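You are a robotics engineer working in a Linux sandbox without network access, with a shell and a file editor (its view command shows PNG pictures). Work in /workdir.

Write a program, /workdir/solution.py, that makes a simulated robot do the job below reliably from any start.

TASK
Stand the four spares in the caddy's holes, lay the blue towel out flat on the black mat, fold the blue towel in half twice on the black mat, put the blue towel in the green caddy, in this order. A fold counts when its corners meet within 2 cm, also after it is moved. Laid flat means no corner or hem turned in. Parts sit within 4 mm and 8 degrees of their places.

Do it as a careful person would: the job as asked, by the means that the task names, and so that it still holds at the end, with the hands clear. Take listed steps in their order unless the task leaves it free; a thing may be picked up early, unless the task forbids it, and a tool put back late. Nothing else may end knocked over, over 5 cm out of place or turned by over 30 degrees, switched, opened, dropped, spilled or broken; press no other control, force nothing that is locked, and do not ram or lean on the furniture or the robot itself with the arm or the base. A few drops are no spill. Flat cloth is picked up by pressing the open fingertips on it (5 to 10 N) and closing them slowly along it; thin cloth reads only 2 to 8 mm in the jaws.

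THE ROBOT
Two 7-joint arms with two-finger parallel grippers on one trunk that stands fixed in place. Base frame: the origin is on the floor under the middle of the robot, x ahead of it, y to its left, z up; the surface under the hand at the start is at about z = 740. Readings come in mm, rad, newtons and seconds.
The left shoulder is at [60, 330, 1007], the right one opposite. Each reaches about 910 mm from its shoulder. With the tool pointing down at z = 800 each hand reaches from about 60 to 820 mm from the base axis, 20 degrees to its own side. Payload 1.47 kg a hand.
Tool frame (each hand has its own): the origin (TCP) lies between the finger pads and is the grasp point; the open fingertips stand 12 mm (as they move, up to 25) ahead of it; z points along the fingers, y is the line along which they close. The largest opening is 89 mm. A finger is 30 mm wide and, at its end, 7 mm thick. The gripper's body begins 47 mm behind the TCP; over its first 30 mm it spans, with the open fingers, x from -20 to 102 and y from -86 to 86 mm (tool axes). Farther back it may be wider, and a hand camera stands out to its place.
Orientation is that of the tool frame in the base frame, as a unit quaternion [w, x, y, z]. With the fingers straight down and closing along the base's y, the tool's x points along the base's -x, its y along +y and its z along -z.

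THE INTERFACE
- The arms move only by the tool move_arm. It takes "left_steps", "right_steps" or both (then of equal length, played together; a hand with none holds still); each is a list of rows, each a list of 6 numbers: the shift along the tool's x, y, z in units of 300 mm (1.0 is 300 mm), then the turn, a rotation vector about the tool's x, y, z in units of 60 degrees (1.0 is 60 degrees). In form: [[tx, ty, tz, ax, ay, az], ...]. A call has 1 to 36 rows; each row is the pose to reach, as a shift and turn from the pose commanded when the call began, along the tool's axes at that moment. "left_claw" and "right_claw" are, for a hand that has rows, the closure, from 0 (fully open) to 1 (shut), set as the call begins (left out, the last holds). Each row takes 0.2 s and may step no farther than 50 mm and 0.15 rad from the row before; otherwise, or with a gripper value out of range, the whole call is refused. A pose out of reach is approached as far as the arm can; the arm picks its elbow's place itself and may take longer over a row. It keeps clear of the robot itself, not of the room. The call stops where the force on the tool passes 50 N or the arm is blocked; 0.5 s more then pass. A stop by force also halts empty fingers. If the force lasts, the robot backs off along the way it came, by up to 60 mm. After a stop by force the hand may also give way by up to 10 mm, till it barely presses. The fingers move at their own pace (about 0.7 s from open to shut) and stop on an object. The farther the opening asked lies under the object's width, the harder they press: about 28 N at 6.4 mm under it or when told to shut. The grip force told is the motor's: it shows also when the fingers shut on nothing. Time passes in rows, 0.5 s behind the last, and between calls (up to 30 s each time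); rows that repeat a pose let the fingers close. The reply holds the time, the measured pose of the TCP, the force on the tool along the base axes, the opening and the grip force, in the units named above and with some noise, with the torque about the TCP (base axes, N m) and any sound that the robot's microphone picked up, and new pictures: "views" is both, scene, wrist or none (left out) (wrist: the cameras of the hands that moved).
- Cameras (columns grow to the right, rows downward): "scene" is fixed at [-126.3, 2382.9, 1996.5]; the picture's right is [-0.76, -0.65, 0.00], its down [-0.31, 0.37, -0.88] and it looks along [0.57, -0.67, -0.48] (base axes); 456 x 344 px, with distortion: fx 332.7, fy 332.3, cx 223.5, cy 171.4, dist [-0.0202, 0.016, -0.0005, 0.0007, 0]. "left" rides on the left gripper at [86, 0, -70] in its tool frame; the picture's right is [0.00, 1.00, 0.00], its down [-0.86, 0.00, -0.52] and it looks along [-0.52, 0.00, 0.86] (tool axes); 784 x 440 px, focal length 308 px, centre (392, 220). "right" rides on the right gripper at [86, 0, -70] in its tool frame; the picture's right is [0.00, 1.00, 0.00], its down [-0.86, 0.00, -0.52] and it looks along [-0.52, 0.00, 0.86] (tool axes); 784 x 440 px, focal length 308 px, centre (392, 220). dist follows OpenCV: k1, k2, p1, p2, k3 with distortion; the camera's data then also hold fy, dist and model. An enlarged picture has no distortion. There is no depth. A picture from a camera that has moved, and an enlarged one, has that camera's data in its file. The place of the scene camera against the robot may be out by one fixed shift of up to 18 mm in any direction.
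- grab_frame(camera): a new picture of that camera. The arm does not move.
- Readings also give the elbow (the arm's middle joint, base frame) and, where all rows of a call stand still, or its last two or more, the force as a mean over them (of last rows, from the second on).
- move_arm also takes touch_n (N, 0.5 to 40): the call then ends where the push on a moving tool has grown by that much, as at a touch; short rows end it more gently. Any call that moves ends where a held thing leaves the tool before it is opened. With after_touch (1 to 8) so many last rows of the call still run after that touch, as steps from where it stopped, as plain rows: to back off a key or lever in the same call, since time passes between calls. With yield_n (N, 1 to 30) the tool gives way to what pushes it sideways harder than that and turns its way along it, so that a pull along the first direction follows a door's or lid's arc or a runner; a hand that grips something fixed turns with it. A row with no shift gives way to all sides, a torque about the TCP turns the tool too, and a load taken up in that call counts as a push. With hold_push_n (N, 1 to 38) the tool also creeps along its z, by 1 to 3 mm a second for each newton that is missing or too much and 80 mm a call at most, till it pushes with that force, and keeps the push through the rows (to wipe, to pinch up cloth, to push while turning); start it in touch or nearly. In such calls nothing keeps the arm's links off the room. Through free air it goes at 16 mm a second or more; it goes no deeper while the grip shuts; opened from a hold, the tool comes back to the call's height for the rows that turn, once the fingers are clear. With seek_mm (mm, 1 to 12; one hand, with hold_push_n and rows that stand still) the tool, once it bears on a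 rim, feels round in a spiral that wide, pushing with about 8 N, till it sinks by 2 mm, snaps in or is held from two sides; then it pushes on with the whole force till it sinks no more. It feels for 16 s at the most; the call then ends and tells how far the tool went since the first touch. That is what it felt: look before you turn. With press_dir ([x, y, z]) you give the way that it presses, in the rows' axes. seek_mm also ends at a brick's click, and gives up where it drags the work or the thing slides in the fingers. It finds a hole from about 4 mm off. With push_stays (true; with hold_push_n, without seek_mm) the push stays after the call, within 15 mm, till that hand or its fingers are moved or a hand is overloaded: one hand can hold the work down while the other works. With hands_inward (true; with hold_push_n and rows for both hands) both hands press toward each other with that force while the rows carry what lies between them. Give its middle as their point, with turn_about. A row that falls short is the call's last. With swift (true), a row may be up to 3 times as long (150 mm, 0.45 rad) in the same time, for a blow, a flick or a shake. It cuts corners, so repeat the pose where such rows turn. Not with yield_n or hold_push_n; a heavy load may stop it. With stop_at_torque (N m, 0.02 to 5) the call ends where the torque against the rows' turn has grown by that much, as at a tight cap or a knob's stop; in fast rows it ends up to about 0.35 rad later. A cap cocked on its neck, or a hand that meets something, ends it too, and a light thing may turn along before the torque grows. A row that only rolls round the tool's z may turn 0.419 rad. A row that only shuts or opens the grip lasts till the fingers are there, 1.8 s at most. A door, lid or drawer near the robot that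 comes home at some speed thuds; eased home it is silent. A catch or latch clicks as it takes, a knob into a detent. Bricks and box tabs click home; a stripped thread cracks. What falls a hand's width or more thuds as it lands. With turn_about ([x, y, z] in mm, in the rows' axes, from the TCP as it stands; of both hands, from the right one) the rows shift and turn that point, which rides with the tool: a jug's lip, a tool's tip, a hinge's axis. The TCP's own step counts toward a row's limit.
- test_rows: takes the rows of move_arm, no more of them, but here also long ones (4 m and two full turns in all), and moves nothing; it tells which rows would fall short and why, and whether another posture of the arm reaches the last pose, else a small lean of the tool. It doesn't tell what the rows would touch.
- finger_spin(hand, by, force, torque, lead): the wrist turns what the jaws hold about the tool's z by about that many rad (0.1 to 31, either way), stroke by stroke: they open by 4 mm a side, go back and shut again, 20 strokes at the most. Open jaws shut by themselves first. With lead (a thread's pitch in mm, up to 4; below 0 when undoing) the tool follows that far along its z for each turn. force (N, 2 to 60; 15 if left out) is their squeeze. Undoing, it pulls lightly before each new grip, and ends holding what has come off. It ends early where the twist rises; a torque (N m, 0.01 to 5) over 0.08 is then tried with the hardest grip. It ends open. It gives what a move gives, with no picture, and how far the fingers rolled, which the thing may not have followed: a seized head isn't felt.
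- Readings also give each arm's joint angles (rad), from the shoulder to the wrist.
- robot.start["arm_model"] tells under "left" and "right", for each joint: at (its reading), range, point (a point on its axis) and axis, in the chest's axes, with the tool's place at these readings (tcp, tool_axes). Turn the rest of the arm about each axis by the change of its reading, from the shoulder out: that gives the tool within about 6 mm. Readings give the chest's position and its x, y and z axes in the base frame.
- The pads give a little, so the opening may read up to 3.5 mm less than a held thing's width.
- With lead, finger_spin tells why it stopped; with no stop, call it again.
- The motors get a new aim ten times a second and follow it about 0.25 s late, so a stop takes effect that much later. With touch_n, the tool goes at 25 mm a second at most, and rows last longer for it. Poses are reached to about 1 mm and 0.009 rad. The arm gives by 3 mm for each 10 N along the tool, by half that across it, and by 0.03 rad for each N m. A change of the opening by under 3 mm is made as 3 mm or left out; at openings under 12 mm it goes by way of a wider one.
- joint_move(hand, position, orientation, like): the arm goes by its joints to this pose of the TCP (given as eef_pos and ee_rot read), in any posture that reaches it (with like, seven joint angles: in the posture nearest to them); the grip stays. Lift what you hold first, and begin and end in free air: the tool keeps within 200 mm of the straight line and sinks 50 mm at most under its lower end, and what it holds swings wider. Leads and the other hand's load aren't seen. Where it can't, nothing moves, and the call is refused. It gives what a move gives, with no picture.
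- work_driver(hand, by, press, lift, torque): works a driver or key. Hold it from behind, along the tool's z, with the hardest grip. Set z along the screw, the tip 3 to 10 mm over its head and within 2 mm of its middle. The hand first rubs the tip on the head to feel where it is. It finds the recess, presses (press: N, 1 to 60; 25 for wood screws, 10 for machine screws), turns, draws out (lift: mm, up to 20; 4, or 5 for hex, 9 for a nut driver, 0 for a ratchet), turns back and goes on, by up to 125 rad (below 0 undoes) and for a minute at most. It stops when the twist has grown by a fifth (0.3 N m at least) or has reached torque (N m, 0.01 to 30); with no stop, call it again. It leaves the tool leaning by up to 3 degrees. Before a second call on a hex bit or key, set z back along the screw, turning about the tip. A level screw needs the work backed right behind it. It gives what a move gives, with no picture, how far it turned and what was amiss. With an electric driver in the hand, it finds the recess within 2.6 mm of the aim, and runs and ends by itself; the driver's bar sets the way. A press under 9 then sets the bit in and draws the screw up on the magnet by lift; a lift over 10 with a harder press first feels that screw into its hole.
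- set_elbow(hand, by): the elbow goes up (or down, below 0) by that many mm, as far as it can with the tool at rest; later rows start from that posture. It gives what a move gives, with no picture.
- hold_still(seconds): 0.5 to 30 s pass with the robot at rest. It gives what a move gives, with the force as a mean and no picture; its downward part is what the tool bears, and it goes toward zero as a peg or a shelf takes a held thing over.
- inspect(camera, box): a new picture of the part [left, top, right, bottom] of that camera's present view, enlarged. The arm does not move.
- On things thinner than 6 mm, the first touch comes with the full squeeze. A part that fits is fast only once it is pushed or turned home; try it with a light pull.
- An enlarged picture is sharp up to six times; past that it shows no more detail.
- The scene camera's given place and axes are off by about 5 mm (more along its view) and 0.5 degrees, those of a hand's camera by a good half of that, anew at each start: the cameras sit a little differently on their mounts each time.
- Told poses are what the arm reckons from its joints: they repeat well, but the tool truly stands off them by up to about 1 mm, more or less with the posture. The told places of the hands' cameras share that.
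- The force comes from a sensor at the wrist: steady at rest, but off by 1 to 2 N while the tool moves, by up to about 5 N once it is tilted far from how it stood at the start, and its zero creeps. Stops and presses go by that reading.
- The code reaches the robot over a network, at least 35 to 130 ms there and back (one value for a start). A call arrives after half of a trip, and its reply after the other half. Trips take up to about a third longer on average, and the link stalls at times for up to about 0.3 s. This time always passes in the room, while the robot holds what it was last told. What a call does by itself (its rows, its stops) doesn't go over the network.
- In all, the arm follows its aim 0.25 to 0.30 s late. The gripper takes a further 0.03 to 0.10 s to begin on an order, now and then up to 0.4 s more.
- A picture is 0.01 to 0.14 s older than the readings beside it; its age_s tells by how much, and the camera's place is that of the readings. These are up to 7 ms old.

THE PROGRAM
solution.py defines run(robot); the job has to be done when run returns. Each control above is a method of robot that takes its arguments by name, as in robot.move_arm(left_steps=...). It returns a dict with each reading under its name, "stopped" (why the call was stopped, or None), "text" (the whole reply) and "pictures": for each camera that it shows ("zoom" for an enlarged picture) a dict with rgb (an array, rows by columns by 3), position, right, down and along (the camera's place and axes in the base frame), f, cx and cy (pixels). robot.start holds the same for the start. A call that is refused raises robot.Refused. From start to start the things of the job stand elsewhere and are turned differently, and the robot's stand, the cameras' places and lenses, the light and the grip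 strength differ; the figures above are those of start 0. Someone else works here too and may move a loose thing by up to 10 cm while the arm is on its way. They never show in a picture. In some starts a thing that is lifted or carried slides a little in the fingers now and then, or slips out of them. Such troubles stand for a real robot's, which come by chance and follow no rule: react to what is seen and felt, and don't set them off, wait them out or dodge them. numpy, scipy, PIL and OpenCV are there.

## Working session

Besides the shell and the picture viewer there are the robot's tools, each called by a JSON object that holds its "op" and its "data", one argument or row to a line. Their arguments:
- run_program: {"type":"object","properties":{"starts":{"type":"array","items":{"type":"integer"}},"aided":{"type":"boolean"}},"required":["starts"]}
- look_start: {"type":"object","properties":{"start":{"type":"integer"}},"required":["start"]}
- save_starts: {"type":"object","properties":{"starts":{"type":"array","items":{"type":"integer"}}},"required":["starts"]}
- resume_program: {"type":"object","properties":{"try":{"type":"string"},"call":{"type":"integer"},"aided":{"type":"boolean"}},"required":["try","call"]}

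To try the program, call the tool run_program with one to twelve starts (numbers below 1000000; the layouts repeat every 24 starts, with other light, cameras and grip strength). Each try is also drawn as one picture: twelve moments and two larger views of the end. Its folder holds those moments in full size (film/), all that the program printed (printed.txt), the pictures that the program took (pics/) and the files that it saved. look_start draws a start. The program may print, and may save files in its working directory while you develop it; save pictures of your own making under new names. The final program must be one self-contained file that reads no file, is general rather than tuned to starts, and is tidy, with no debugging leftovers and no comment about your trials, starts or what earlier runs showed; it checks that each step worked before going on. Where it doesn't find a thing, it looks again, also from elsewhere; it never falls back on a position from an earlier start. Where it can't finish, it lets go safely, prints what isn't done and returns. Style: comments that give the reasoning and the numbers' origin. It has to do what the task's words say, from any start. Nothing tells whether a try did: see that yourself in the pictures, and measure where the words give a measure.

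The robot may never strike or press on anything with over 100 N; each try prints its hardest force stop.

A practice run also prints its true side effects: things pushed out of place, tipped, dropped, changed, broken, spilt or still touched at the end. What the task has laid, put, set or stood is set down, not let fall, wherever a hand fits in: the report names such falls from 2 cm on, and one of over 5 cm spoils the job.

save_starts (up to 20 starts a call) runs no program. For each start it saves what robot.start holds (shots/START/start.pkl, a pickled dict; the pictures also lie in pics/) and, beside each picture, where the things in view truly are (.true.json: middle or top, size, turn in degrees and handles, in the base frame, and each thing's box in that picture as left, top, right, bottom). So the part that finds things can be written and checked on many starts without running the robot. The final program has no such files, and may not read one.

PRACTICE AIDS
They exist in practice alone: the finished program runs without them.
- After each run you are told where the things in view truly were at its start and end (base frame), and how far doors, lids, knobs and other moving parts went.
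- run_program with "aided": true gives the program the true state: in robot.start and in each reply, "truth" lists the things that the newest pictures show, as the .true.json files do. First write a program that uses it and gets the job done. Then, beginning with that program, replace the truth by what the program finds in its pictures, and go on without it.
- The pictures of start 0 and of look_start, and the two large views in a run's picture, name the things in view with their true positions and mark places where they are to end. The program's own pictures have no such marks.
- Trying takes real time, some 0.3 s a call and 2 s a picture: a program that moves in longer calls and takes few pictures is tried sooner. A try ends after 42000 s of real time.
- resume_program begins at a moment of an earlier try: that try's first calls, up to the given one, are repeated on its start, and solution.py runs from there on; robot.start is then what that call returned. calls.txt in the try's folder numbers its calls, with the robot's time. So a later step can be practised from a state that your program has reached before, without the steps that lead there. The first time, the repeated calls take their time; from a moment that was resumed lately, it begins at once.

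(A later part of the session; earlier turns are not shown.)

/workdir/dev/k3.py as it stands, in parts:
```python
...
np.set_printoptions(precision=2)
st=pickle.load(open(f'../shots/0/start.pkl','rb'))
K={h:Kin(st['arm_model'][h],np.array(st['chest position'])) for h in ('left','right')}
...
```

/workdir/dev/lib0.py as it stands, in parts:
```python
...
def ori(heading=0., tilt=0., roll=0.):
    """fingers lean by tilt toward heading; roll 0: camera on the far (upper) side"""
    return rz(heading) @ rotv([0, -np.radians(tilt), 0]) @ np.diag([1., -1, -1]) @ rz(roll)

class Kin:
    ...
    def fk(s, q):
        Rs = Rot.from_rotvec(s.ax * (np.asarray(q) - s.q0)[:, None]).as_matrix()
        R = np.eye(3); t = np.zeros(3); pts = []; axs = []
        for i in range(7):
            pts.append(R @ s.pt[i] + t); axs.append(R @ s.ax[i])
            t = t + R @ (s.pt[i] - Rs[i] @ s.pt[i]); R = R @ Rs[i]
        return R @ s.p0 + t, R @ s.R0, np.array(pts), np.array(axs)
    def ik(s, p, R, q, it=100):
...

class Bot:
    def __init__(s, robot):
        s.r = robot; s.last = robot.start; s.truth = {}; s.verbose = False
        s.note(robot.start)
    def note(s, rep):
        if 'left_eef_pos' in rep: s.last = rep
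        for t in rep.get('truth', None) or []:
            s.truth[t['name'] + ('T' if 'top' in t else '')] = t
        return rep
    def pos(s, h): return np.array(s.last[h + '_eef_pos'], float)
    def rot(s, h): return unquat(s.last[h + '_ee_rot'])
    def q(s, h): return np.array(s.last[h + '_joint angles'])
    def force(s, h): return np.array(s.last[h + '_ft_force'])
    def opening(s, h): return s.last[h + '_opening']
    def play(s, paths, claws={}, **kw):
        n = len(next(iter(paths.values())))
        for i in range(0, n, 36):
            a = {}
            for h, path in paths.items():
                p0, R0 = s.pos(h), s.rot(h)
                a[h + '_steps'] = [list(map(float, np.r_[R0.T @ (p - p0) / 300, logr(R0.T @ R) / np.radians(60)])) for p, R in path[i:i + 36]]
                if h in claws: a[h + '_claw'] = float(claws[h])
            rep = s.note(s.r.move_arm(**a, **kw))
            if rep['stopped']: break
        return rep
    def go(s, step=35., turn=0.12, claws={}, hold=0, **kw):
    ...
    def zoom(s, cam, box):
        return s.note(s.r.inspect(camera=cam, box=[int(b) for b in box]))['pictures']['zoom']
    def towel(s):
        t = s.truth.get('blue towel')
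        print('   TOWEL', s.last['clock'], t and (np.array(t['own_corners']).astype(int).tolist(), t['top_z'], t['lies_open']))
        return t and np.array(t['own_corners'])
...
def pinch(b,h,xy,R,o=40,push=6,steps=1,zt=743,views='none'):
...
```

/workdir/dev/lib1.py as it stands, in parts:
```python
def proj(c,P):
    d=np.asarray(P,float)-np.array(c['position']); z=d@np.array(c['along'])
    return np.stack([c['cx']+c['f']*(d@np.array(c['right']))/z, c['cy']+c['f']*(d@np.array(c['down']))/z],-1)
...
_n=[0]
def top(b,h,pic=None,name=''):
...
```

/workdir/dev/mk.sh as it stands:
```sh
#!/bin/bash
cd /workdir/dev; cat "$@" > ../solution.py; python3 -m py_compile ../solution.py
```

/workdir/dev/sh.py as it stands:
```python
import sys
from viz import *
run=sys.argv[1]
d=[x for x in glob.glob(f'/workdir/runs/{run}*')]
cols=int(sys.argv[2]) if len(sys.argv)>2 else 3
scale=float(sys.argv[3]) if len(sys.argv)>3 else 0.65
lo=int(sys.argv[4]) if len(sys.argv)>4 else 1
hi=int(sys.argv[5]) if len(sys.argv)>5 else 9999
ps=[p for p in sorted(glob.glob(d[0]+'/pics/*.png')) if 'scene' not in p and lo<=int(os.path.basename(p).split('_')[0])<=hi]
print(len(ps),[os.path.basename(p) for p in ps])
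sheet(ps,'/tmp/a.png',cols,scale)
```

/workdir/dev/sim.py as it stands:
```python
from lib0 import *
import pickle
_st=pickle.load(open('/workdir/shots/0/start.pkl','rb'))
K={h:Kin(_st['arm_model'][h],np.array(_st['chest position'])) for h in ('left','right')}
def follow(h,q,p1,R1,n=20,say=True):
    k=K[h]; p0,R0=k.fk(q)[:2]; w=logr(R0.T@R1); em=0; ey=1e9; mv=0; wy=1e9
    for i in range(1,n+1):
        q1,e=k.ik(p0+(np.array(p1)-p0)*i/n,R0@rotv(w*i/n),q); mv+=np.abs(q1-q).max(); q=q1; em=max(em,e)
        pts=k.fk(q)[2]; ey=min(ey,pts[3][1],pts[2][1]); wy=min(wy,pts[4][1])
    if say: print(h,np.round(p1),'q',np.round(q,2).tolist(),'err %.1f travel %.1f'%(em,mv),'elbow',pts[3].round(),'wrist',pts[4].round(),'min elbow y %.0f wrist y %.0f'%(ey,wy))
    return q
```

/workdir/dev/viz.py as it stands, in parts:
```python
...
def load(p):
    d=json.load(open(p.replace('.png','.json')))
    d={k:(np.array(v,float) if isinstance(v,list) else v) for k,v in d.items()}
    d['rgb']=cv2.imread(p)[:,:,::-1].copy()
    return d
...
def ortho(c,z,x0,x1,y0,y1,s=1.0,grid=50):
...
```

View /workdir/runs/012_start0/top01.png

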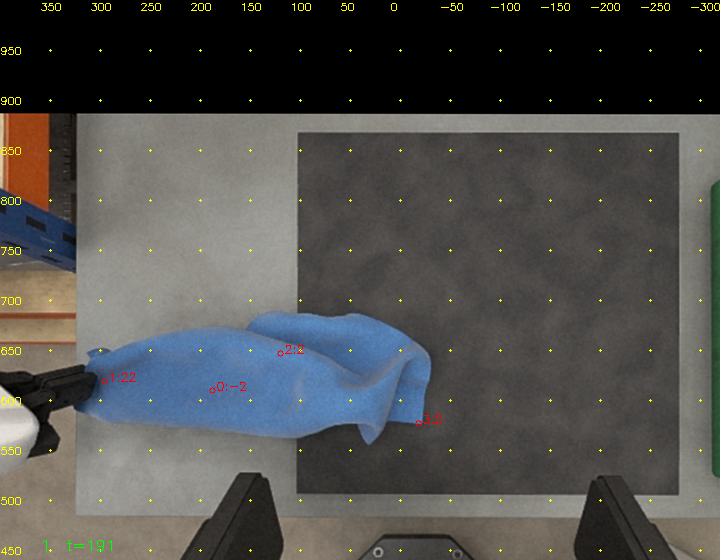

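View /workdir/runs/012_start0/film.png

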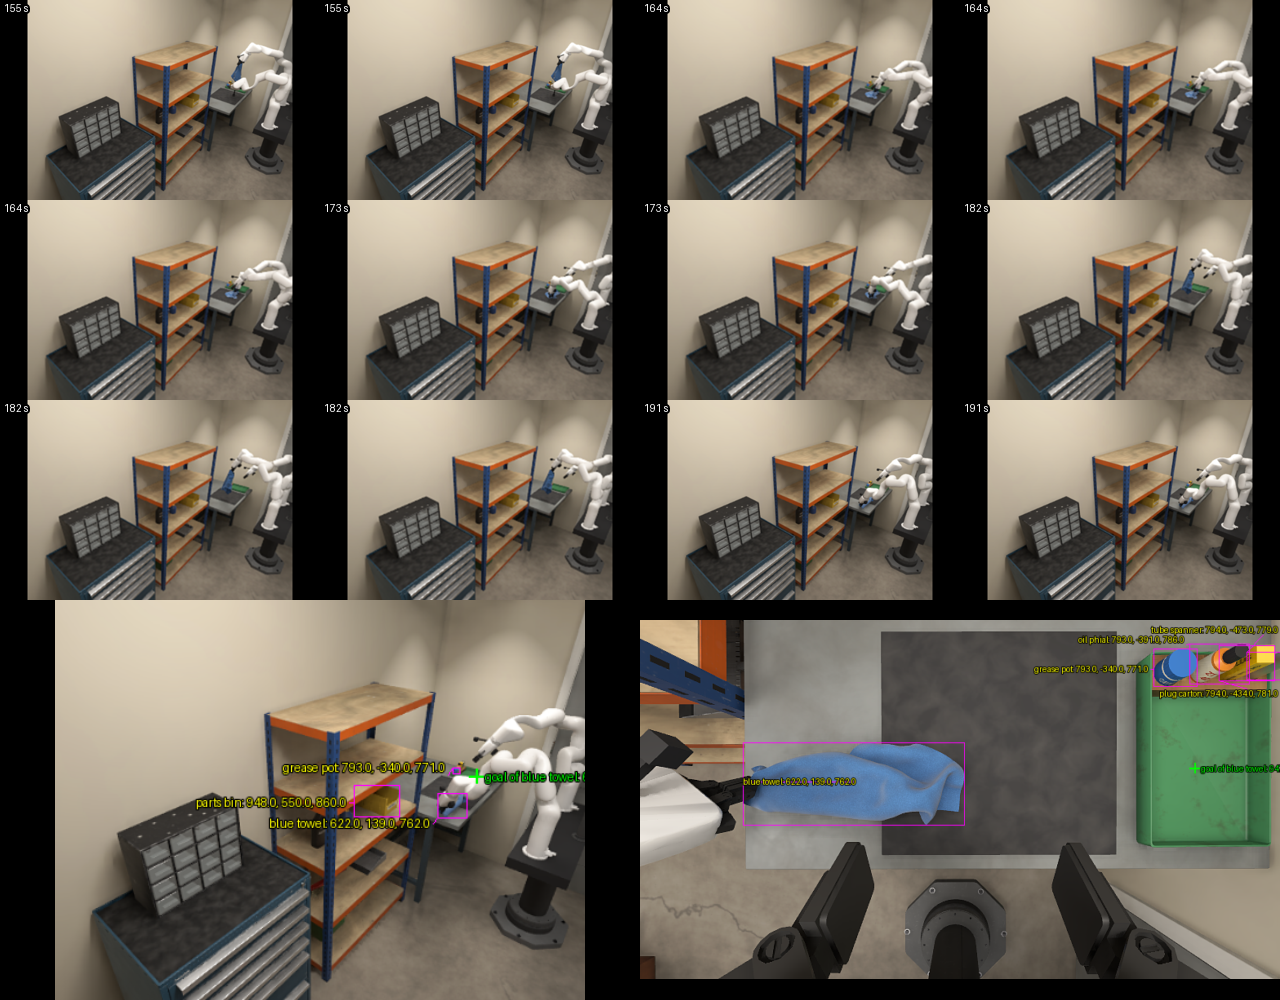

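```bash
cd /workdir/dev; python3 -c "
import pickle,numpy as np
for i in range(24):
    s=pickle.load(open(f'../shots/{i}/start.pkl','rb')); p=s['pictures']['scene']; print(i,np.round(p['position']),np.round(p['along'],2),round(p['f']),p['rgb'].shape)
"; cat >> lib1.py <<'EOF'
def scene(b,name=''):
    c=b.r.start['pictures'].get('scene') if False else None
    z=b.zoom('scene',[310,105,400,195]); o=z['rgb'][:,:,::-1].copy()
    t=b.truth.get('blue towel')
    if t:
        for i,p in enumerate(t['own_corners']):
            q=tuple(map(int,proj(z,p))); cv2.circle(o,q,3,(0,0,255),1); cv2.putText(o,'%d'%i,(q[0]+4,q[1]),0,0.4,(0,0,255))
    _n[0]+=1; cv2.putText(o,'%d %s t=%.0f'%(_n[0],name,b.last['clock']),(10,20),0,0.5,(0,255,0))
    cv2.imwrite('top%02d.png'%_n[0],o); b.towel()
EOF
cat > e10.py <<'EOF'
def run(robot):
    b=Bot(robot); t0=time.time()
    R=ori(80,0)
    p=pinch(b,'right',(598,-6),R,o=30)
    b.go(right=(p+[0,0,60],R))
    print(b.last['right_grip_force'],b.last['left_grip_force'],b.opening('right'),b.opening('left'))
    b.go(left=((620,190,1050),ori(-40,25)),right=((620,-130,1050),ori(50,25)),hold=2,views='wrist'); scene(b,'slack')
    b.verbose=True
    b.go(left=((620,240,1050),ori(-40,25)),right=((620,-180,1050),ori(50,25)),step=5,touch_n=3,views='wrist'); scene(b,'taut')
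    print(b.last['text'][:900])
    print('real',time.time()-t0)
EOF
./mk.sh lib0.py lib1.py e10.py; cat > tp.py <<'EOF'
import sys,glob,cv2,numpy as np
d=glob.glob(f'/workdir/runs/{sys.argv[1]}*')[0]
cols=int(sys.argv[2]) if len(sys.argv)>2 else 3
H=int(sys.argv[3]) if len(sys.argv)>3 else 420
ps=sorted(glob.glob(d+'/top*.png'))
if len(sys.argv)>4: ps=ps[int(sys.argv[4]):int(sys.argv[5])]
W=int(H*720/560); ims=[]
for p in ps:
    im=cv2.imread(p); k=min(W/im.shape[1],H/im.shape[0]); im=cv2.resize(im,None,fx=k,fy=k,interpolation=cv2.INTER_AREA)
    o=np.zeros((H,W,3),np.uint8); o[:min(H,im.shape[0]),:min(W,im.shape[1])]=im[:H,:W]; ims.append(o)
while len(ims)%cols: ims.append(ims[0]*0)
cv2.imwrite('/tmp/a.png',np.vstack([np.hstack(ims[i:i+cols]) for i in range(0,len(ims),cols)])); print(len(ps))
EOF
tail -3 ../runs/012_start0/calls.txt
```

```text
0 [-126. 2383. 1996.] [ 0.57 -0.67 -0.48] 333 (344, 456, 3)
1 [ 337. 1876. 2290.] [ 0.41 -0.48 -0.78] 277 (344, 456, 3)
2 [-219. 2176. 2219.] [ 0.6  -0.55 -0.58] 335 (344, 456, 3)
3 [ 270. 2050. 2077.] [ 0.49 -0.57 -0.66] 281 (344, 456, 3)
4 [ 161. -304. 2271.] [ 0.38  0.42 -0.82] 214 (344, 456, 3)
5 [2.000e+00 2.451e+03 1.991e+03] [ 0.51 -0.71 -0.49] 351 (344, 456, 3)
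6 [-195. 2760. 2220.] [ 0.48 -0.73 -0.49] 446 (344, 456, 3)
7 [ 154. 2491. 2057.] [ 0.44 -0.73 -0.53] 379 (344, 456, 3)
8 [-288. 2290. 2027.] [ 0.62 -0.62 -0.48] 319 (344, 456, 3)
9 [ 404. 2383. 2292.] [ 0.33 -0.67 -0.66] 452 (344, 456, 3)
10 [ 129. -280. 2302.] [ 0.4   0.4  -0.82] 223 (344, 456, 3)
11 [ 416. 2054. 2125.] [ 0.4  -0.58 -0.71] 293 (344, 456, 3)
12 [-153. -253. 2129.] [ 0.56  0.37 -0.74] 267 (344, 456, 3)
13 [-215. 2771. 2192.] [ 0.49 -0.73 -0.47] 442 (344, 456, 3)
14 [ 336. -339. 2322.] [ 0.29  0.45 -0.85] 200 (344, 456, 3)
15 [ 266. 2494. 2074.] [ 0.42 -0.73 -0.55] 430 (344, 456, 3)
16 [ 390. 2585. 1993.] [ 0.33 -0.8  -0.51] 440 (344, 456, 3)
17 [ 287. 1988. 2178.] [ 0.45 -0.54 -0.71] 275 (344, 456, 3)
18 [ -32. 2246. 2256.] [ 0.52 -0.59 -0.61] 345 (344, 456, 3)
19 [ 617. 2231. 1934.] [ 0.31 -0.71 -0.64] 373 (344, 456, 3)
20 [ 664. 2525. 2142.] [ 0.16 -0.77 -0.62] 426 (344, 456, 3)
21 [ 326. 2055. 2115.] [ 0.47 -0.56 -0.68] 300 (344, 456, 3)
22 [ 674. 2478. 2202.] [ 0.16 -0.74 -0.65] 397 (344, 456, 3)
23 [  38. 2370. 2162.] [ 0.49 -0.66 -0.57] 359 (344, 456, 3)
87 184.3 s move_arm
88 187.5 s move_arm
89 191.2 s move_arm
```

{"op": "resume_program", "data": {
  "try": "012_start0",
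  "call": 89,
  "aided": true
}}

```text
start 0: the program ran to its end; ended at 208 s after 8 calls; force stops 0; side effects: shop towel is still touched; picture: runs/013_start0/film.png
truly, at the start (base frame, mm): grease pot middle [671.0, -43.0, 770.0], turned -97.0 degrees; oil phial middle [623.0, -106.0, 785.0], turned -69.0 degrees; plug carton middle [727.0, -104.0, 780.0], turned -80.0 degrees; tube spanner middle [583.0, -192.0, 778.0], turned -89.0 degrees; blue towel middle [727.0, 218.0, 759.0], its own corners [[699.0, 221.0, 741.0], [672.0, 152.0, 765.0], [665.0, 182.0, 772.0], [830.0, 277.0, 741.0]], 23% lying open; black mat top [690.0, -85.0, 743.0], turned -90.0 degrees; green caddy top [648.0, -405.0, 744.0], turned -90.0 degrees; green caddy middle [675.0, -405.0, 757.0], turned -90.0 degrees
truly, at the end (base frame, mm): grease pot middle [793.0, -340.0, 771.0], turned -102.0 degrees; oil phial middle [793.0, -391.0, 786.0], turned -77.0 degrees; plug carton middle [794.0, -434.0, 781.0], turned -90.0 degrees; tube spanner middle [794.0, -473.0, 779.0], turned -108.0 degrees; blue towel middle [631.0, 31.0, 968.0], its own corners [[601.0, 96.0, 842.0], [628.0, 195.0, 1002.0], [632.0, -45.0, 843.0], [642.0, -74.0, 962.0]], 20% lying open; black mat top [690.0, -85.0, 743.0], turned -90.0 degrees; green caddy top [647.0, -406.0, 744.0], turned -90.0 degrees; green caddy middle [674.0, -405.0, 757.0], turned -90.0 degrees
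t=196.3 right at [598.3  -6.5 769.9] err [ 0.3 -0.5 10.3] 0.3deg open 29.6 F [0.  0.  1.3] q [-0.14, 1.09, 1.01, 1.45, -0.97, 1.14, -0.35] stop=stopped in row 5 (right hand): the force on the tool changed by as much as was asked; the 
  touch at 745.2793194334355 [0.  0.  1.3]
t=202.1 grip right 1.0 open 2.3 f 3.6 F [ 0.  -0.7  6. ] at [599.6  -6.4 769.2] stop=None
28.1 28.1 1.6 2.0
t=206.7 left at [ 619.7  196.4 1038.4] err [ -0.3   6.4 -11.6] 0.7deg open 2.0 F [ 0.3 -0.6  0.6] q [-0.15, 0.05, 0.33, 1.92, 0.27, 0.8, -0.68] stop=stopped in row 9 (right hand): the arm was blocked (forearm on something outside); the com
t=206.7 right at [ 617.1 -118.7 1039.1] err [ -2.9  11.3 -10.9] 2.7deg open 1.6 F [-0.7  0.2 -0.6] q [-0.91, 0.67, 1.53, 1.76, -0.62, 0.99, -0.19] stop=stopped in row 9 (right hand): the arm was blocked (forearm on something outside); the com
   TOWEL 206.7 ([[591, 94, 842], [628, 191, 1002], [659, -48, 837], [641, -73, 960]], 1037.0, 0.22)
t=207.8 left at [ 619.   201.3 1036. ] err [ -1.  -38.7 -14. ] 0.3deg open 2.0 F [ 0.3 -0.3 -0.2] q [-0.16, 0.05, 0.33, 1.93, 0.28, 0.8, -0.69] stop=stopped in row 3 (right hand): the arm was blocked; the commanded pose is now the measured
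t=207.8 right at [ 615.2 -115.6 1042.1] err [-4.8 64.4 -7.9] 2.9deg open 1.6 F [ 0.2 -0.2 -0.4] q [-0.92, 0.66, 1.54, 1.78, -0.61, 0.98, -0.19] stop=stopped in row 3 (right hand): the arm was blocked; the commanded pose is now the measured
   TOWEL 207.8 ([[600, 96, 842], [628, 195, 1002], [632, -45, 844], [643, -74, 962]], 1040.0, 0.21)
clock: 207.8
left_eef_pos: [619.0, 201.3, 1036.0]
left_ee_rot: [0.073, 0.918, -0.333, 0.206]
left_ft_force: [0.3, -0.3, -0.2]
left_ft_torque: [-0.02, 0.02, 0.01]
left_opening: 2.0
left_grip_force: 28.3
left_joint angles: [-0.157, 0.049, 0.326, 1.927, 0.278, 0.801, -0.686]
left_elbow: [126.2, 323.0, 1296.9]
right_eef_pos: [615.2, -115.6, 1042.1]
right_ee_rot: [-0.085, 0.876, 0.435, 0.191]
right_ft_force: [0.2, -0.2, -0.4]
right_ft_torque: [0.1, 0.05, 0.05]
right_opening: 1.6
right_grip_force: 27.8
right_joint angles: [-0.922, 0.663, 1.545, 1.775, -0.614, 0.976, -0.188]
right_elbow: [211.9, -443.0, 1236.8]
left joints allow a turn about the tool's z of: [2.269, -3.665]
right joints allow a turn about the tool's z of: [3.665, -3.142]
the right forearm leant on something, up to 57 N
chest position: [0.1, 0.7, 1006.9]
chest axes: [[1.0, 0.0001, 0.0], [-0.0001, 1.0, -0.0008], [0.0, 0.0008, 1.0
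real 76.58513283729553
```

```bash
cd /workdir/dev; python3 tp.py 013 2 500; python3 -c "
import cv2
a=cv2.imread('/tmp/a.png'); cv2.imwrite('/tmp/b.png',a)"; python3 sh.py 013 2 0.8
```

```text
2
7 ['122_right.png', '128_left.png', '128_right.png', '130_zoom.png', '131_left.png', '131_right.png', '132_zoom.png']
```

View /tmp/a.png

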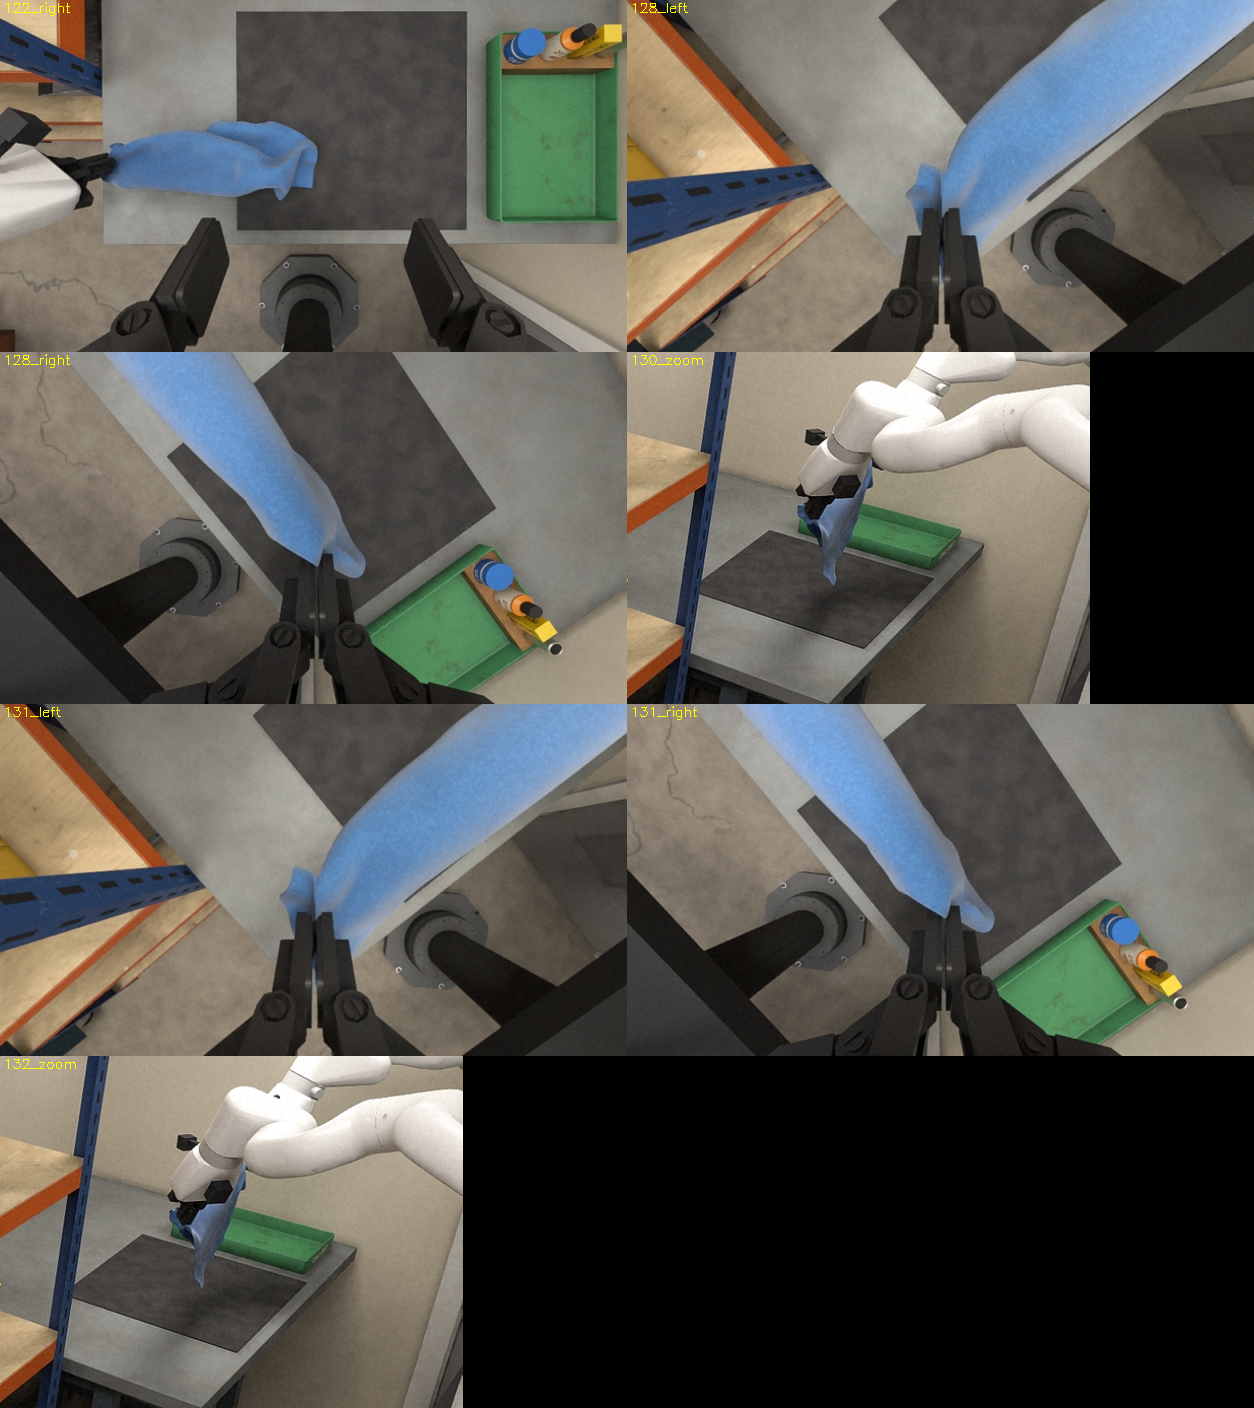

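```bash
cd /workdir/dev; python3 - <<'EOF'
s=open('lib0.py').read()
s=s.replace("""        s.note(robot.start)
    def note""","""        s.note(robot.start)
        s.kin={h:Kin(ARM[h],np.array(ARM['chest'])) for h in ('left','right')}
    def safe_rows(s,path):
        q=s.q('right')
        for i,(p,R) in enumerate(path):
            q,e=s.kin['right'].ik(p,R,q)
            if s.kin['right'].fk(q)[2][3][1]<-385: return i
        return len(path)
    def note""")
s=s.replace("""        for i in range(0, n, 36):
            a = {}
""","""        i = 0
        while i < n:
            a = {}; m = min(36, n - i)
            if 'right' in paths and s.safe_rows(paths['right'][i:i+m]) < m:
                e0=s.last['right_elbow']; t=s.last['clock']
                r=s.note(s.r.set_elbow(hand='right',by=150)); print('  elbow',e0,'->',r['right_elbow'],'%.1f s'%(r['clock']-t))
                m = max(s.safe_rows(paths['right'][i:i+m]), min(2,m))
""")
s=s.replace("for p, R in path[i:i + 36]]","for p, R in path[i:i + m]]")
s=s.replace("""            rep = s.note(s.r.move_arm(**a, **kw))
""","""            rep = s.note(s.r.move_arm(**a, **kw)); i += m
""")
import pickle
st=pickle.load(open('../shots/0/start.pkl','rb'))
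ARM={'left':st['arm_model']['left'],'right':st['arm_model']['right'],'chest':list(st['chest position'])}
s=s.replace("class Bot:","ARM="+repr(ARM)+"\nclass Bot:")
open('lib0.py','w').write(s)
print(ARM)
EOF
cat > e11.py <<'EOF'
def run(robot):
    b=Bot(robot); t0=time.time(); print('arm_model' in robot.start)
    b.verbose=True
    r=b.note(robot.set_elbow(hand='right',by=150)); print(r['text'][:1200])
    RL,RR=ori(-25,25),ori(25,25)
    b.go(left=((740,150,1030),RL),right=((740,-170,1030),RR))
    b.go(left=((740,200,1030),RL),right=((740,-220,1030),RR),step=5,touch_n=2.5); scene(b,'taut')
    yl,yr=b.pos('left')[1]-4,b.pos('right')[1]+4
    b.go(left=[((760,yl,990),RL),((530,yl,785),RL)],right=[((760,yr,990),RR),((530,yr,785),RR)],step=48)
    b.play({h:[(b.pos(h),b.rot(h))]*2 for h in ('left','right')},{'left':0.5,'right':0.5})
    r=b.go(left=[((520,yl,850),RL),((520,230,1050),ori(0,31))],right=[((520,yr,850),RR),((540,-50,1070),ori(0,31))],claws={'left':0,'right':0},views='wrist')
    top(b,'right',r['pictures']['right'])
    top(b,'left',r['pictures']['left'])
    print('real',time.time()-t0)
EOF
./mk.sh lib0.py lib1.py e11.py; tail -4 ../runs/013_start0/calls.txt
```

```text
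{'left': {'at': [0.47717, -0.08604, 0.0384, 2.06123, 0.00349, 1.16658, -2.62759], 'range': [[-3.05433, 3.05433], [-2.02458, 2.05949], [-3.05433, 3.05433], [-0.05236, 3.15905], [-3.05433, 3.05433], [-1.65806, 3.10669], [-3.05433, 3.05433]], 'point': [[60.0, 330.0, 0.0], [60.0, 330.0, 0.0], [37.6, 341.6, 291.9], [83.2, 315.8, 296.4], [383.8, 145.7, 232.9], [383.8, 145.7, 232.9], [449.9, 108.4, 135.8]], 'axis': [[0.0, 0.0, -1.0], [0.4592, 0.8883, 0.0], [0.0763, -0.0394, -0.9963], [0.4928, 0.8701, 0.0033], [-0.8005, 0.4519, 0.3936], [0.4916, 0.8708, 0.0], [0.0002, -0.0002, 1.0]], 'slides': [False, False, False, False, False, False, False], 'tcp': [449.9, 108.4, -14.0], 'tool_axes': [[-1.0, 0.0, 0.0002], [0.0, 1.0, 0.0002], [-0.0002, 0.0002, -1.0]]}, 'right': {'at': [-1.53135, -0.50702, 1.34809, 1.95913, 0.51103, 1.33884, 2.79846], 'range': [[-3.05433, 3.05433], [-2.02458, 2.05949], [-3.05433, 3.05433], [-0.05236, 3.15905], [-3.05433, 3.05433], [-1.65806, 3.10669], [-3.05433, 3.05433]], 'point': [[60.0, -330.0, 0.0], [60.0, -330.0, 0.0], [54.4, -187.8, 256.1], [105.9, -195.9, 261.8], [447.2, -277.6, 248.2], [447.2, -277.6, 248.2], [518.7, -302.8, 151.1]], 'axis': [[0.0, 0.0, 1.0], [0.9992, 0.0395, 0.0], [-0.0192, 0.4852, 0.8742], [0.1871, 0.8606, -0.4736], [0.9163, -0.3267, -0.2318], [0.3364, 0.9417, 0.0024], [-0.001, 0.003, -1.0]], 'slides': [False, False, False, False, False, False, False], 'tcp': [518.5, -302.4, 1.3], 'tool_axes': [[-1.0, -0.0001, 0.001], [-0.0001, 1.0, 0.003], [-0.001, 0.003, -1.0]]}, 'chest': [0.1, -0.1, 1007.1]}
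94 206.7 s move_arm
95 206.8 s inspect
96 207.8 s move_arm
97 207.9 s inspect
```

{"op": "resume_program", "data": {
  "try": "013_start0",
  "call": 97,
  "aided": true
}}

```text
start 0: the program ran to its end; ended at 218 s after 7 calls; force stops 0; side effects: none; picture: runs/014_start0/film.png
truly, at the start (base frame, mm): grease pot middle [671.0, -43.0, 770.0], turned -97.0 degrees; oil phial middle [623.0, -106.0, 785.0], turned -69.0 degrees; plug carton middle [727.0, -104.0, 780.0], turned -80.0 degrees; tube spanner middle [583.0, -192.0, 778.0], turned -89.0 degrees; blue towel middle [727.0, 218.0, 759.0], its own corners [[699.0, 221.0, 741.0], [672.0, 152.0, 765.0], [665.0, 182.0, 772.0], [830.0, 277.0, 741.0]], 23% lying open; black mat top [690.0, -85.0, 743.0], turned -90.0 degrees; green caddy top [648.0, -405.0, 744.0], turned -90.0 degrees; green caddy middle [675.0, -405.0, 757.0], turned -90.0 degrees
truly, at the end (base frame, mm): grease pot middle [793.0, -340.0, 771.0], turned -102.0 degrees; oil phial middle [793.0, -391.0, 786.0], turned -77.0 degrees; plug carton middle [794.0, -434.0, 781.0], turned -90.0 degrees; tube spanner middle [794.0, -473.0, 779.0], turned -108.0 degrees; blue towel middle [580.0, -22.0, 751.0], its own corners [[671.0, 50.0, 745.0], [545.0, 153.0, 741.0], [709.0, -99.0, 750.0], [588.0, -124.0, 745.0]], 50% lying open; black mat top [690.0, -85.0, 743.0], turned -90.0 degrees; green caddy top [647.0, -406.0, 744.0], turned -90.0 degrees
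s: [-0.74, 0.29, 1.152, 1.796, -0.077, 0.86, -0.531]
right_elbow: [168.9, -365.0, 1282.0]
right hand out of reach, approached as far as the arm can: row 1
the right forearm leant on something, up to 31 N
chest position: [0.1, -0.0, 1006.9]
chest axes: [[1.0, 0.0, 0.0], [0.0, 1.0, 0.0], [0.0, 0.0, 1.0]]
hardest press of base, trunk or arm so far: 55 N
stops so far: 2
t=210.8 left at [ 740.3  150.2 1029.9] err [ 0.3  0.2 -0.1] 0.2deg open 2.0 F [ 0.5 -1.3 -0.3] q [0.05, 0.49, 0.26, 1.37, -0.05, 0.87, -0.16] stop=None
t=210.8 right at [ 740.  -169.7 1029.5] err [ 0.   0.3 -0.5] 0.2deg open 1.6 F [ 0.3  0.5 -0.7] q [-0.34, 0.57, 0.75, 1.39, -0.38, 0.9, -0.02] stop=None
t=212.2 left at [ 739.9  159.9 1029.7] err [ -0.1 -40.1  -0.3] 0.2deg open 2.0 F [ 0.7 -2.8  0.1] q [0.03, 0.48, 0.26, 1.38, -0.04, 0.86, -0.19] stop=stopped in row 5 (right hand): the force on the tool changed by as much as was asked; the 
t=212.2 right at [ 739.5 -179.5 1029.5] err [-0.5 40.5 -0.5] 0.3deg open 1.6 F [ 0.   2.3 -0.5] q [-0.36, 0.56, 0.76, 1.4, -0.37, 0.89, -0.04] stop=stopped in row 5 (right hand): the force on the tool changed by as much as was asked; the 
   TOWEL 212.2 ([[717, 31, 850], [749, 155, 994], [801, -76, 856], [780, -137, 955]], 1027.0, 0.27)
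t=214.5 left at [530.5 155.8 785.3] err [ 0.5 -0.1  0.3] 0.3deg open 2.0 F [ 0.4 -1.5 -0.1] q [0.17, 0.31, 0.15, 2.49, -0.09, -0.09, -0.04] stop=None
t=214.5 right at [ 531.  -175.3  785.6] err [1.  0.2 0.6] 0.5deg open 1.6 F [ 0.2  1.  -0.8] q [-0.05, 0.32, 0.22, 2.46, -0.72, -0.07, 0.44] stop=None
t=218.4 left at [ 520.5  230.1 1049.1] err [ 0.5  0.1 -0.9] 0.1deg open 88.8 F [ 0.6 -0.1 -0.8] q [-0.13, -0.41, 0.36, 2.39, 0.03, 0.61, 0.21] stop=None
t=218.4 right at [ 539.2  -49.2 1069.5] err [-0.8  0.8 -0.5] 0.2deg open 88.8 F [ 0.6 -0.4 -0.5] q [-0.91, -0.47, 1.34, 2.0, 0.29, 0.78, 0.36] stop=None
   TOWEL 218.4 ([[671, 50, 745], [545, 153, 741], [709, -99, 750], [588, -124, 745]], 780.0, 0.5)
  outline [[609, -194], [650, -146], [678, -96], [685, -93], [695, -107], [709, -102], [704, -62], [651, 13], [670, 48], [584, 106], [569, 146], [545, 157], [519, 156], [509, 147], [520, -142], [541, -175]] side 213
   TOWEL 218.4 ([[671, 50, 745], [545, 153, 741], [709, -99, 750], [588, -124, 745]], 780.0, 0.5)
  outline [[609, -210], [641, -162], [631, -159], [693, -110], [711, -112], [706, -70], [650, 9], [670, 48], [581, 108], [568, 144], [536, 161], [505, 148], [519, -169], [536, -200], [586, -212]] side 221
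real 39.1969735622406
```

```bash
cd /workdir/dev; python3 tp.py 014 3 420
```

```text
3
```

View /tmp/a.png

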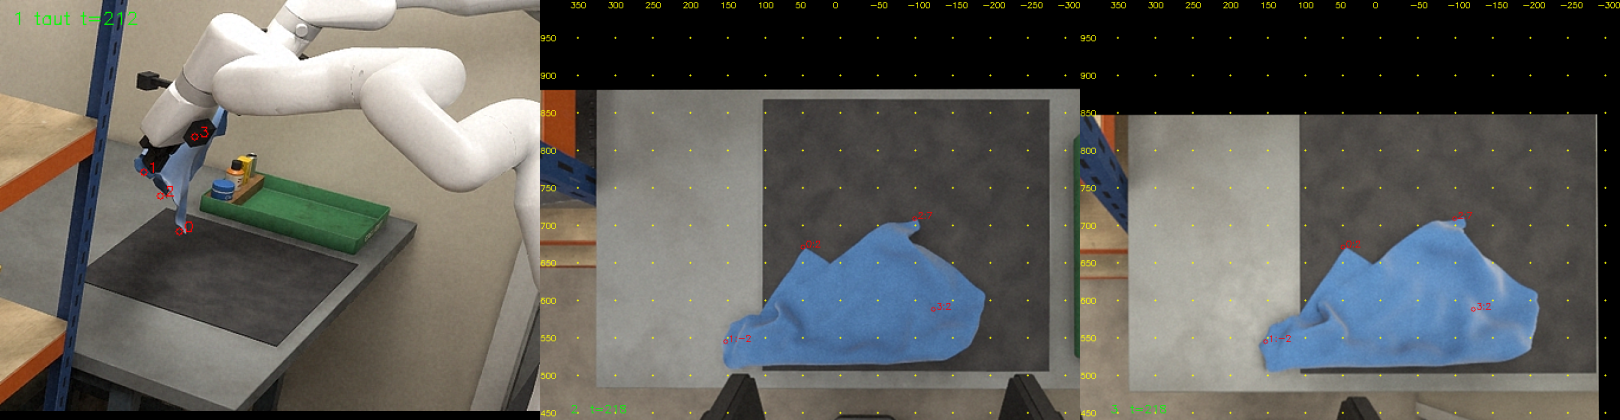

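```bash
cd /workdir/dev; ls ../runs/014_start0/pics; tail -3 ../runs/014_start0/calls.txt; python3 -c "
from viz import *
ps=sorted(glob.glob('../runs/014_start0/pics/*right.png'))[-1:]+sorted(glob.glob('../runs/014_start0/pics/*left.png'))[-1:]
o=[]
for p in ps:
    c=load(p); im=ortho(c,745,490,740,-230,180,2.0,0)
    g=im.astype(np.float32).mean(2); e=np.clip(128+(g-cv2.GaussianBlur(g,(0,0),12))*8,0,255).astype(np.uint8)
    o.append(np.hstack([im,cv2.cvtColor(e,cv2.COLOR_GRAY2BGR)]))
cv2.imwrite('/tmp/a.png',np.vstack(o))"
```

```text
133_zoom.json
133_zoom.png
137_zoom.json
137_zoom.png
140_left.json
140_left.png
140_right.json
140_right.png
102 214.5 s move_arm
103 215.8 s move_arm
104 218.4 s move_arm
```

View /tmp/a.png

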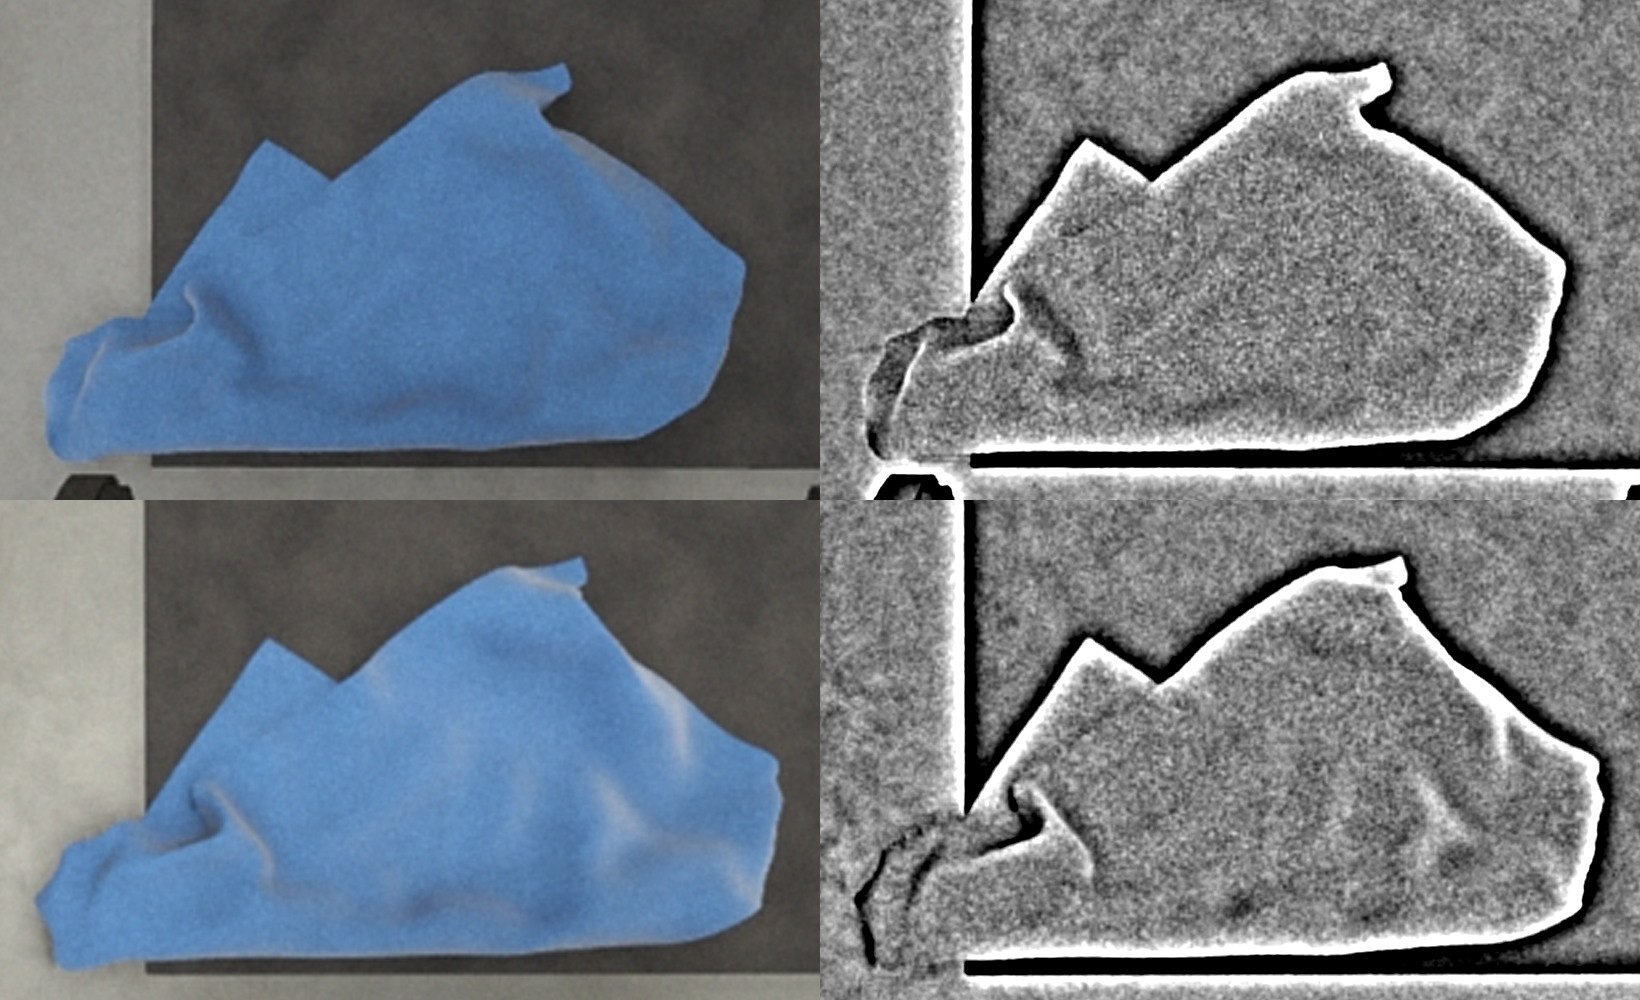

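```bash
cd /workdir/dev; cat > e12.py <<'EOF'
def run(robot):
    b=Bot(robot); t0=time.time()
    b.go(right=((520,-300,1050),ori(0,31)))
    R=ori(20,0)
    p=pinch(b,'left',(652,46),R,o=30,views='wrist')
    b.go(left=[(p+[0,0,100],R),((600,20,1200),ori(-25,42))],hold=5); scene(b,'hang')
    T=b.towel(); L=b.pos('left')[2]-T[:,2].min(); print('L',L,b.opening('left'))
    z=743+L
    b.go(left=((590,-90,z+15),ori(-38,55)),hold=4); scene(b,'hang')
    b.go(left=[((610,60,z-30),ori(-38,45)),((630,200,z-130),ori(-40,35)),((630,300,z-300),ori(-40,25))],step=48)
    r=b.go(right=((560,-100,1050),ori(0,31)),views='wrist')
    top(b,'right',r['pictures']['right']); scene(b,'laid')
    print('real',time.time()-t0)
EOF
./mk.sh lib0.py lib1.py e12.py; python3 -c "
from sim import *
q=follow('left',np.array([-0.13,-0.41,0.36,2.39,0.03,0.61,0.21]),(652,46,770),ori(20,0))
q=follow('left',q,(600,20,1200),ori(-25,42))
q=follow('left',q,(590,-90,1180),ori(-38,55))
q=follow('left',q,(610,60,1130),ori(-38,45))
"
```

```text
left [652  46 770] q [0.13, 0.93, 0.47, 1.31, -0.44, 1.0, 1.03] err 0.0 travel 1.4 elbow [ 318.  272. 1144.] wrist [ 593.   94. 1017.] min elbow y 272 wrist y 94
left [ 600   20 1200] q [-0.23, -0.0, 0.77, 1.7, -0.1, 0.71, 0.15] err 0.0 travel 1.2 elbow [ 104.  303. 1300.] wrist [ 405.  124. 1333.] min elbow y 276 wrist y 94
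left [ 590  -90 1180] q [-0.11, 0.14, 0.81, 1.79, -0.29, 0.31, 0.21] err 0.2 travel 0.4 elbow [ 141.  301. 1292.] wrist [ 407.   73. 1261.] min elbow y 301 wrist y 73
left [ 610   60 1130] q [-0.38, -0.06, 0.8, 1.96, 0.45, 0.49, -0.55] err 0.2 travel 0.8 elbow [  92.  302. 1302.] wrist [ 412.  164. 1259.] min elbow y 302 wrist y 78
```

{"op": "resume_program", "data": {
  "try": "014_start0",
  "call": 104,
  "aided": true
}}

```text
start 0: the program ran to its end; ended at 244 s after 11 calls; force stops 0; side effects: shop towel is still touched; picture: runs/015_start0/film.png
truly, at the start (base frame, mm): grease pot middle [671.0, -43.0, 770.0], turned -97.0 degrees; oil phial middle [623.0, -106.0, 785.0], turned -69.0 degrees; plug carton middle [727.0, -104.0, 780.0], turned -80.0 degrees; tube spanner middle [583.0, -192.0, 778.0], turned -89.0 degrees; blue towel middle [727.0, 218.0, 759.0], its own corners [[699.0, 221.0, 741.0], [672.0, 152.0, 765.0], [665.0, 182.0, 772.0], [830.0, 277.0, 741.0]], 23% lying open; black mat top [690.0, -85.0, 743.0], turned -90.0 degrees; green caddy top [648.0, -405.0, 744.0], turned -90.0 degrees; green caddy middle [675.0, -405.0, 757.0], turned -90.0 degrees
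truly, at the end (base frame, mm): grease pot middle [793.0, -340.0, 771.0], turned -102.0 degrees; oil phial middle [793.0, -391.0, 786.0], turned -77.0 degrees; plug carton middle [794.0, -434.0, 781.0], turned -90.0 degrees; tube spanner middle [794.0, -473.0, 779.0], turned -108.0 degrees; blue towel middle [611.0, 135.0, 751.0], its own corners [[652.0, 284.0, 786.0], [657.0, 232.0, 743.0], [621.0, -11.0, 755.0], [621.0, -15.0, 746.0]], 40% lying open; black mat top [690.0, -85.0, 743.0], turned -90.0 degrees; green caddy top [647.0, -406.0, 744.0], turned -90.0 degrees; parts bin middle [948.0, 550.0, 860.0], turned -90.0 degrees
t=225.1 left at [652.1  45.7 770.5] err [ 0.1 -0.3 10.9] 0.1deg open 30.0 F [ 0.4 -0.4  0.7] q [0.16, 0.92, 0.43, 1.32, -0.41, 0.99, 1.01] stop=stopped in row 5 (left hand): the force on the tool changed by as much as was asked; the c
  touch at 745.8793194334355 [ 0.4 -0.4  0.7]
t=230.9 grip left 1.0 open 2.3 f 6.9 F [-1.1  0.1  6. ] at [653.1  45.  769. ] stop=None
   TOWEL 235.1 ([[622, 10, 1196], [658, 11, 1024], [666, -21, 921], [643, -25, 848]], 1196.0, 0.12)
   TOWEL 235.1 ([[622, 10, 1196], [658, 11, 1024], [666, -21, 921], [643, -25, 848]], 1196.0, 0.12)
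L 347.5999999999999 2.3
   TOWEL 237.5 ([[609, -105, 1112], [652, -129, 940], [581, -165, 792], [580, -152, 764]], 1112.0, 0.11)
   TOWEL 243.6 ([[652, 284, 786], [657, 232, 743], [621, -11, 755], [621, -15, 746]], 786.0, 0.4)
  outline [[630, 305], [619, 299], [536, 119], [534, 56], [559, -41], [656, -27], [669, -11], [654, 178], [692, 190], [695, 202], [649, 289], [639, 285], [632, 297], [648, 299]] side 187
   TOWEL 243.6 ([[652, 284, 786], [657, 232, 743], [621, -11, 755], [621, -15, 746]], 786.0, 0.4)
real 72.329270362854
```

```bash
cd /workdir/dev; python3 tp.py 015 2 520
```

```text
4
```

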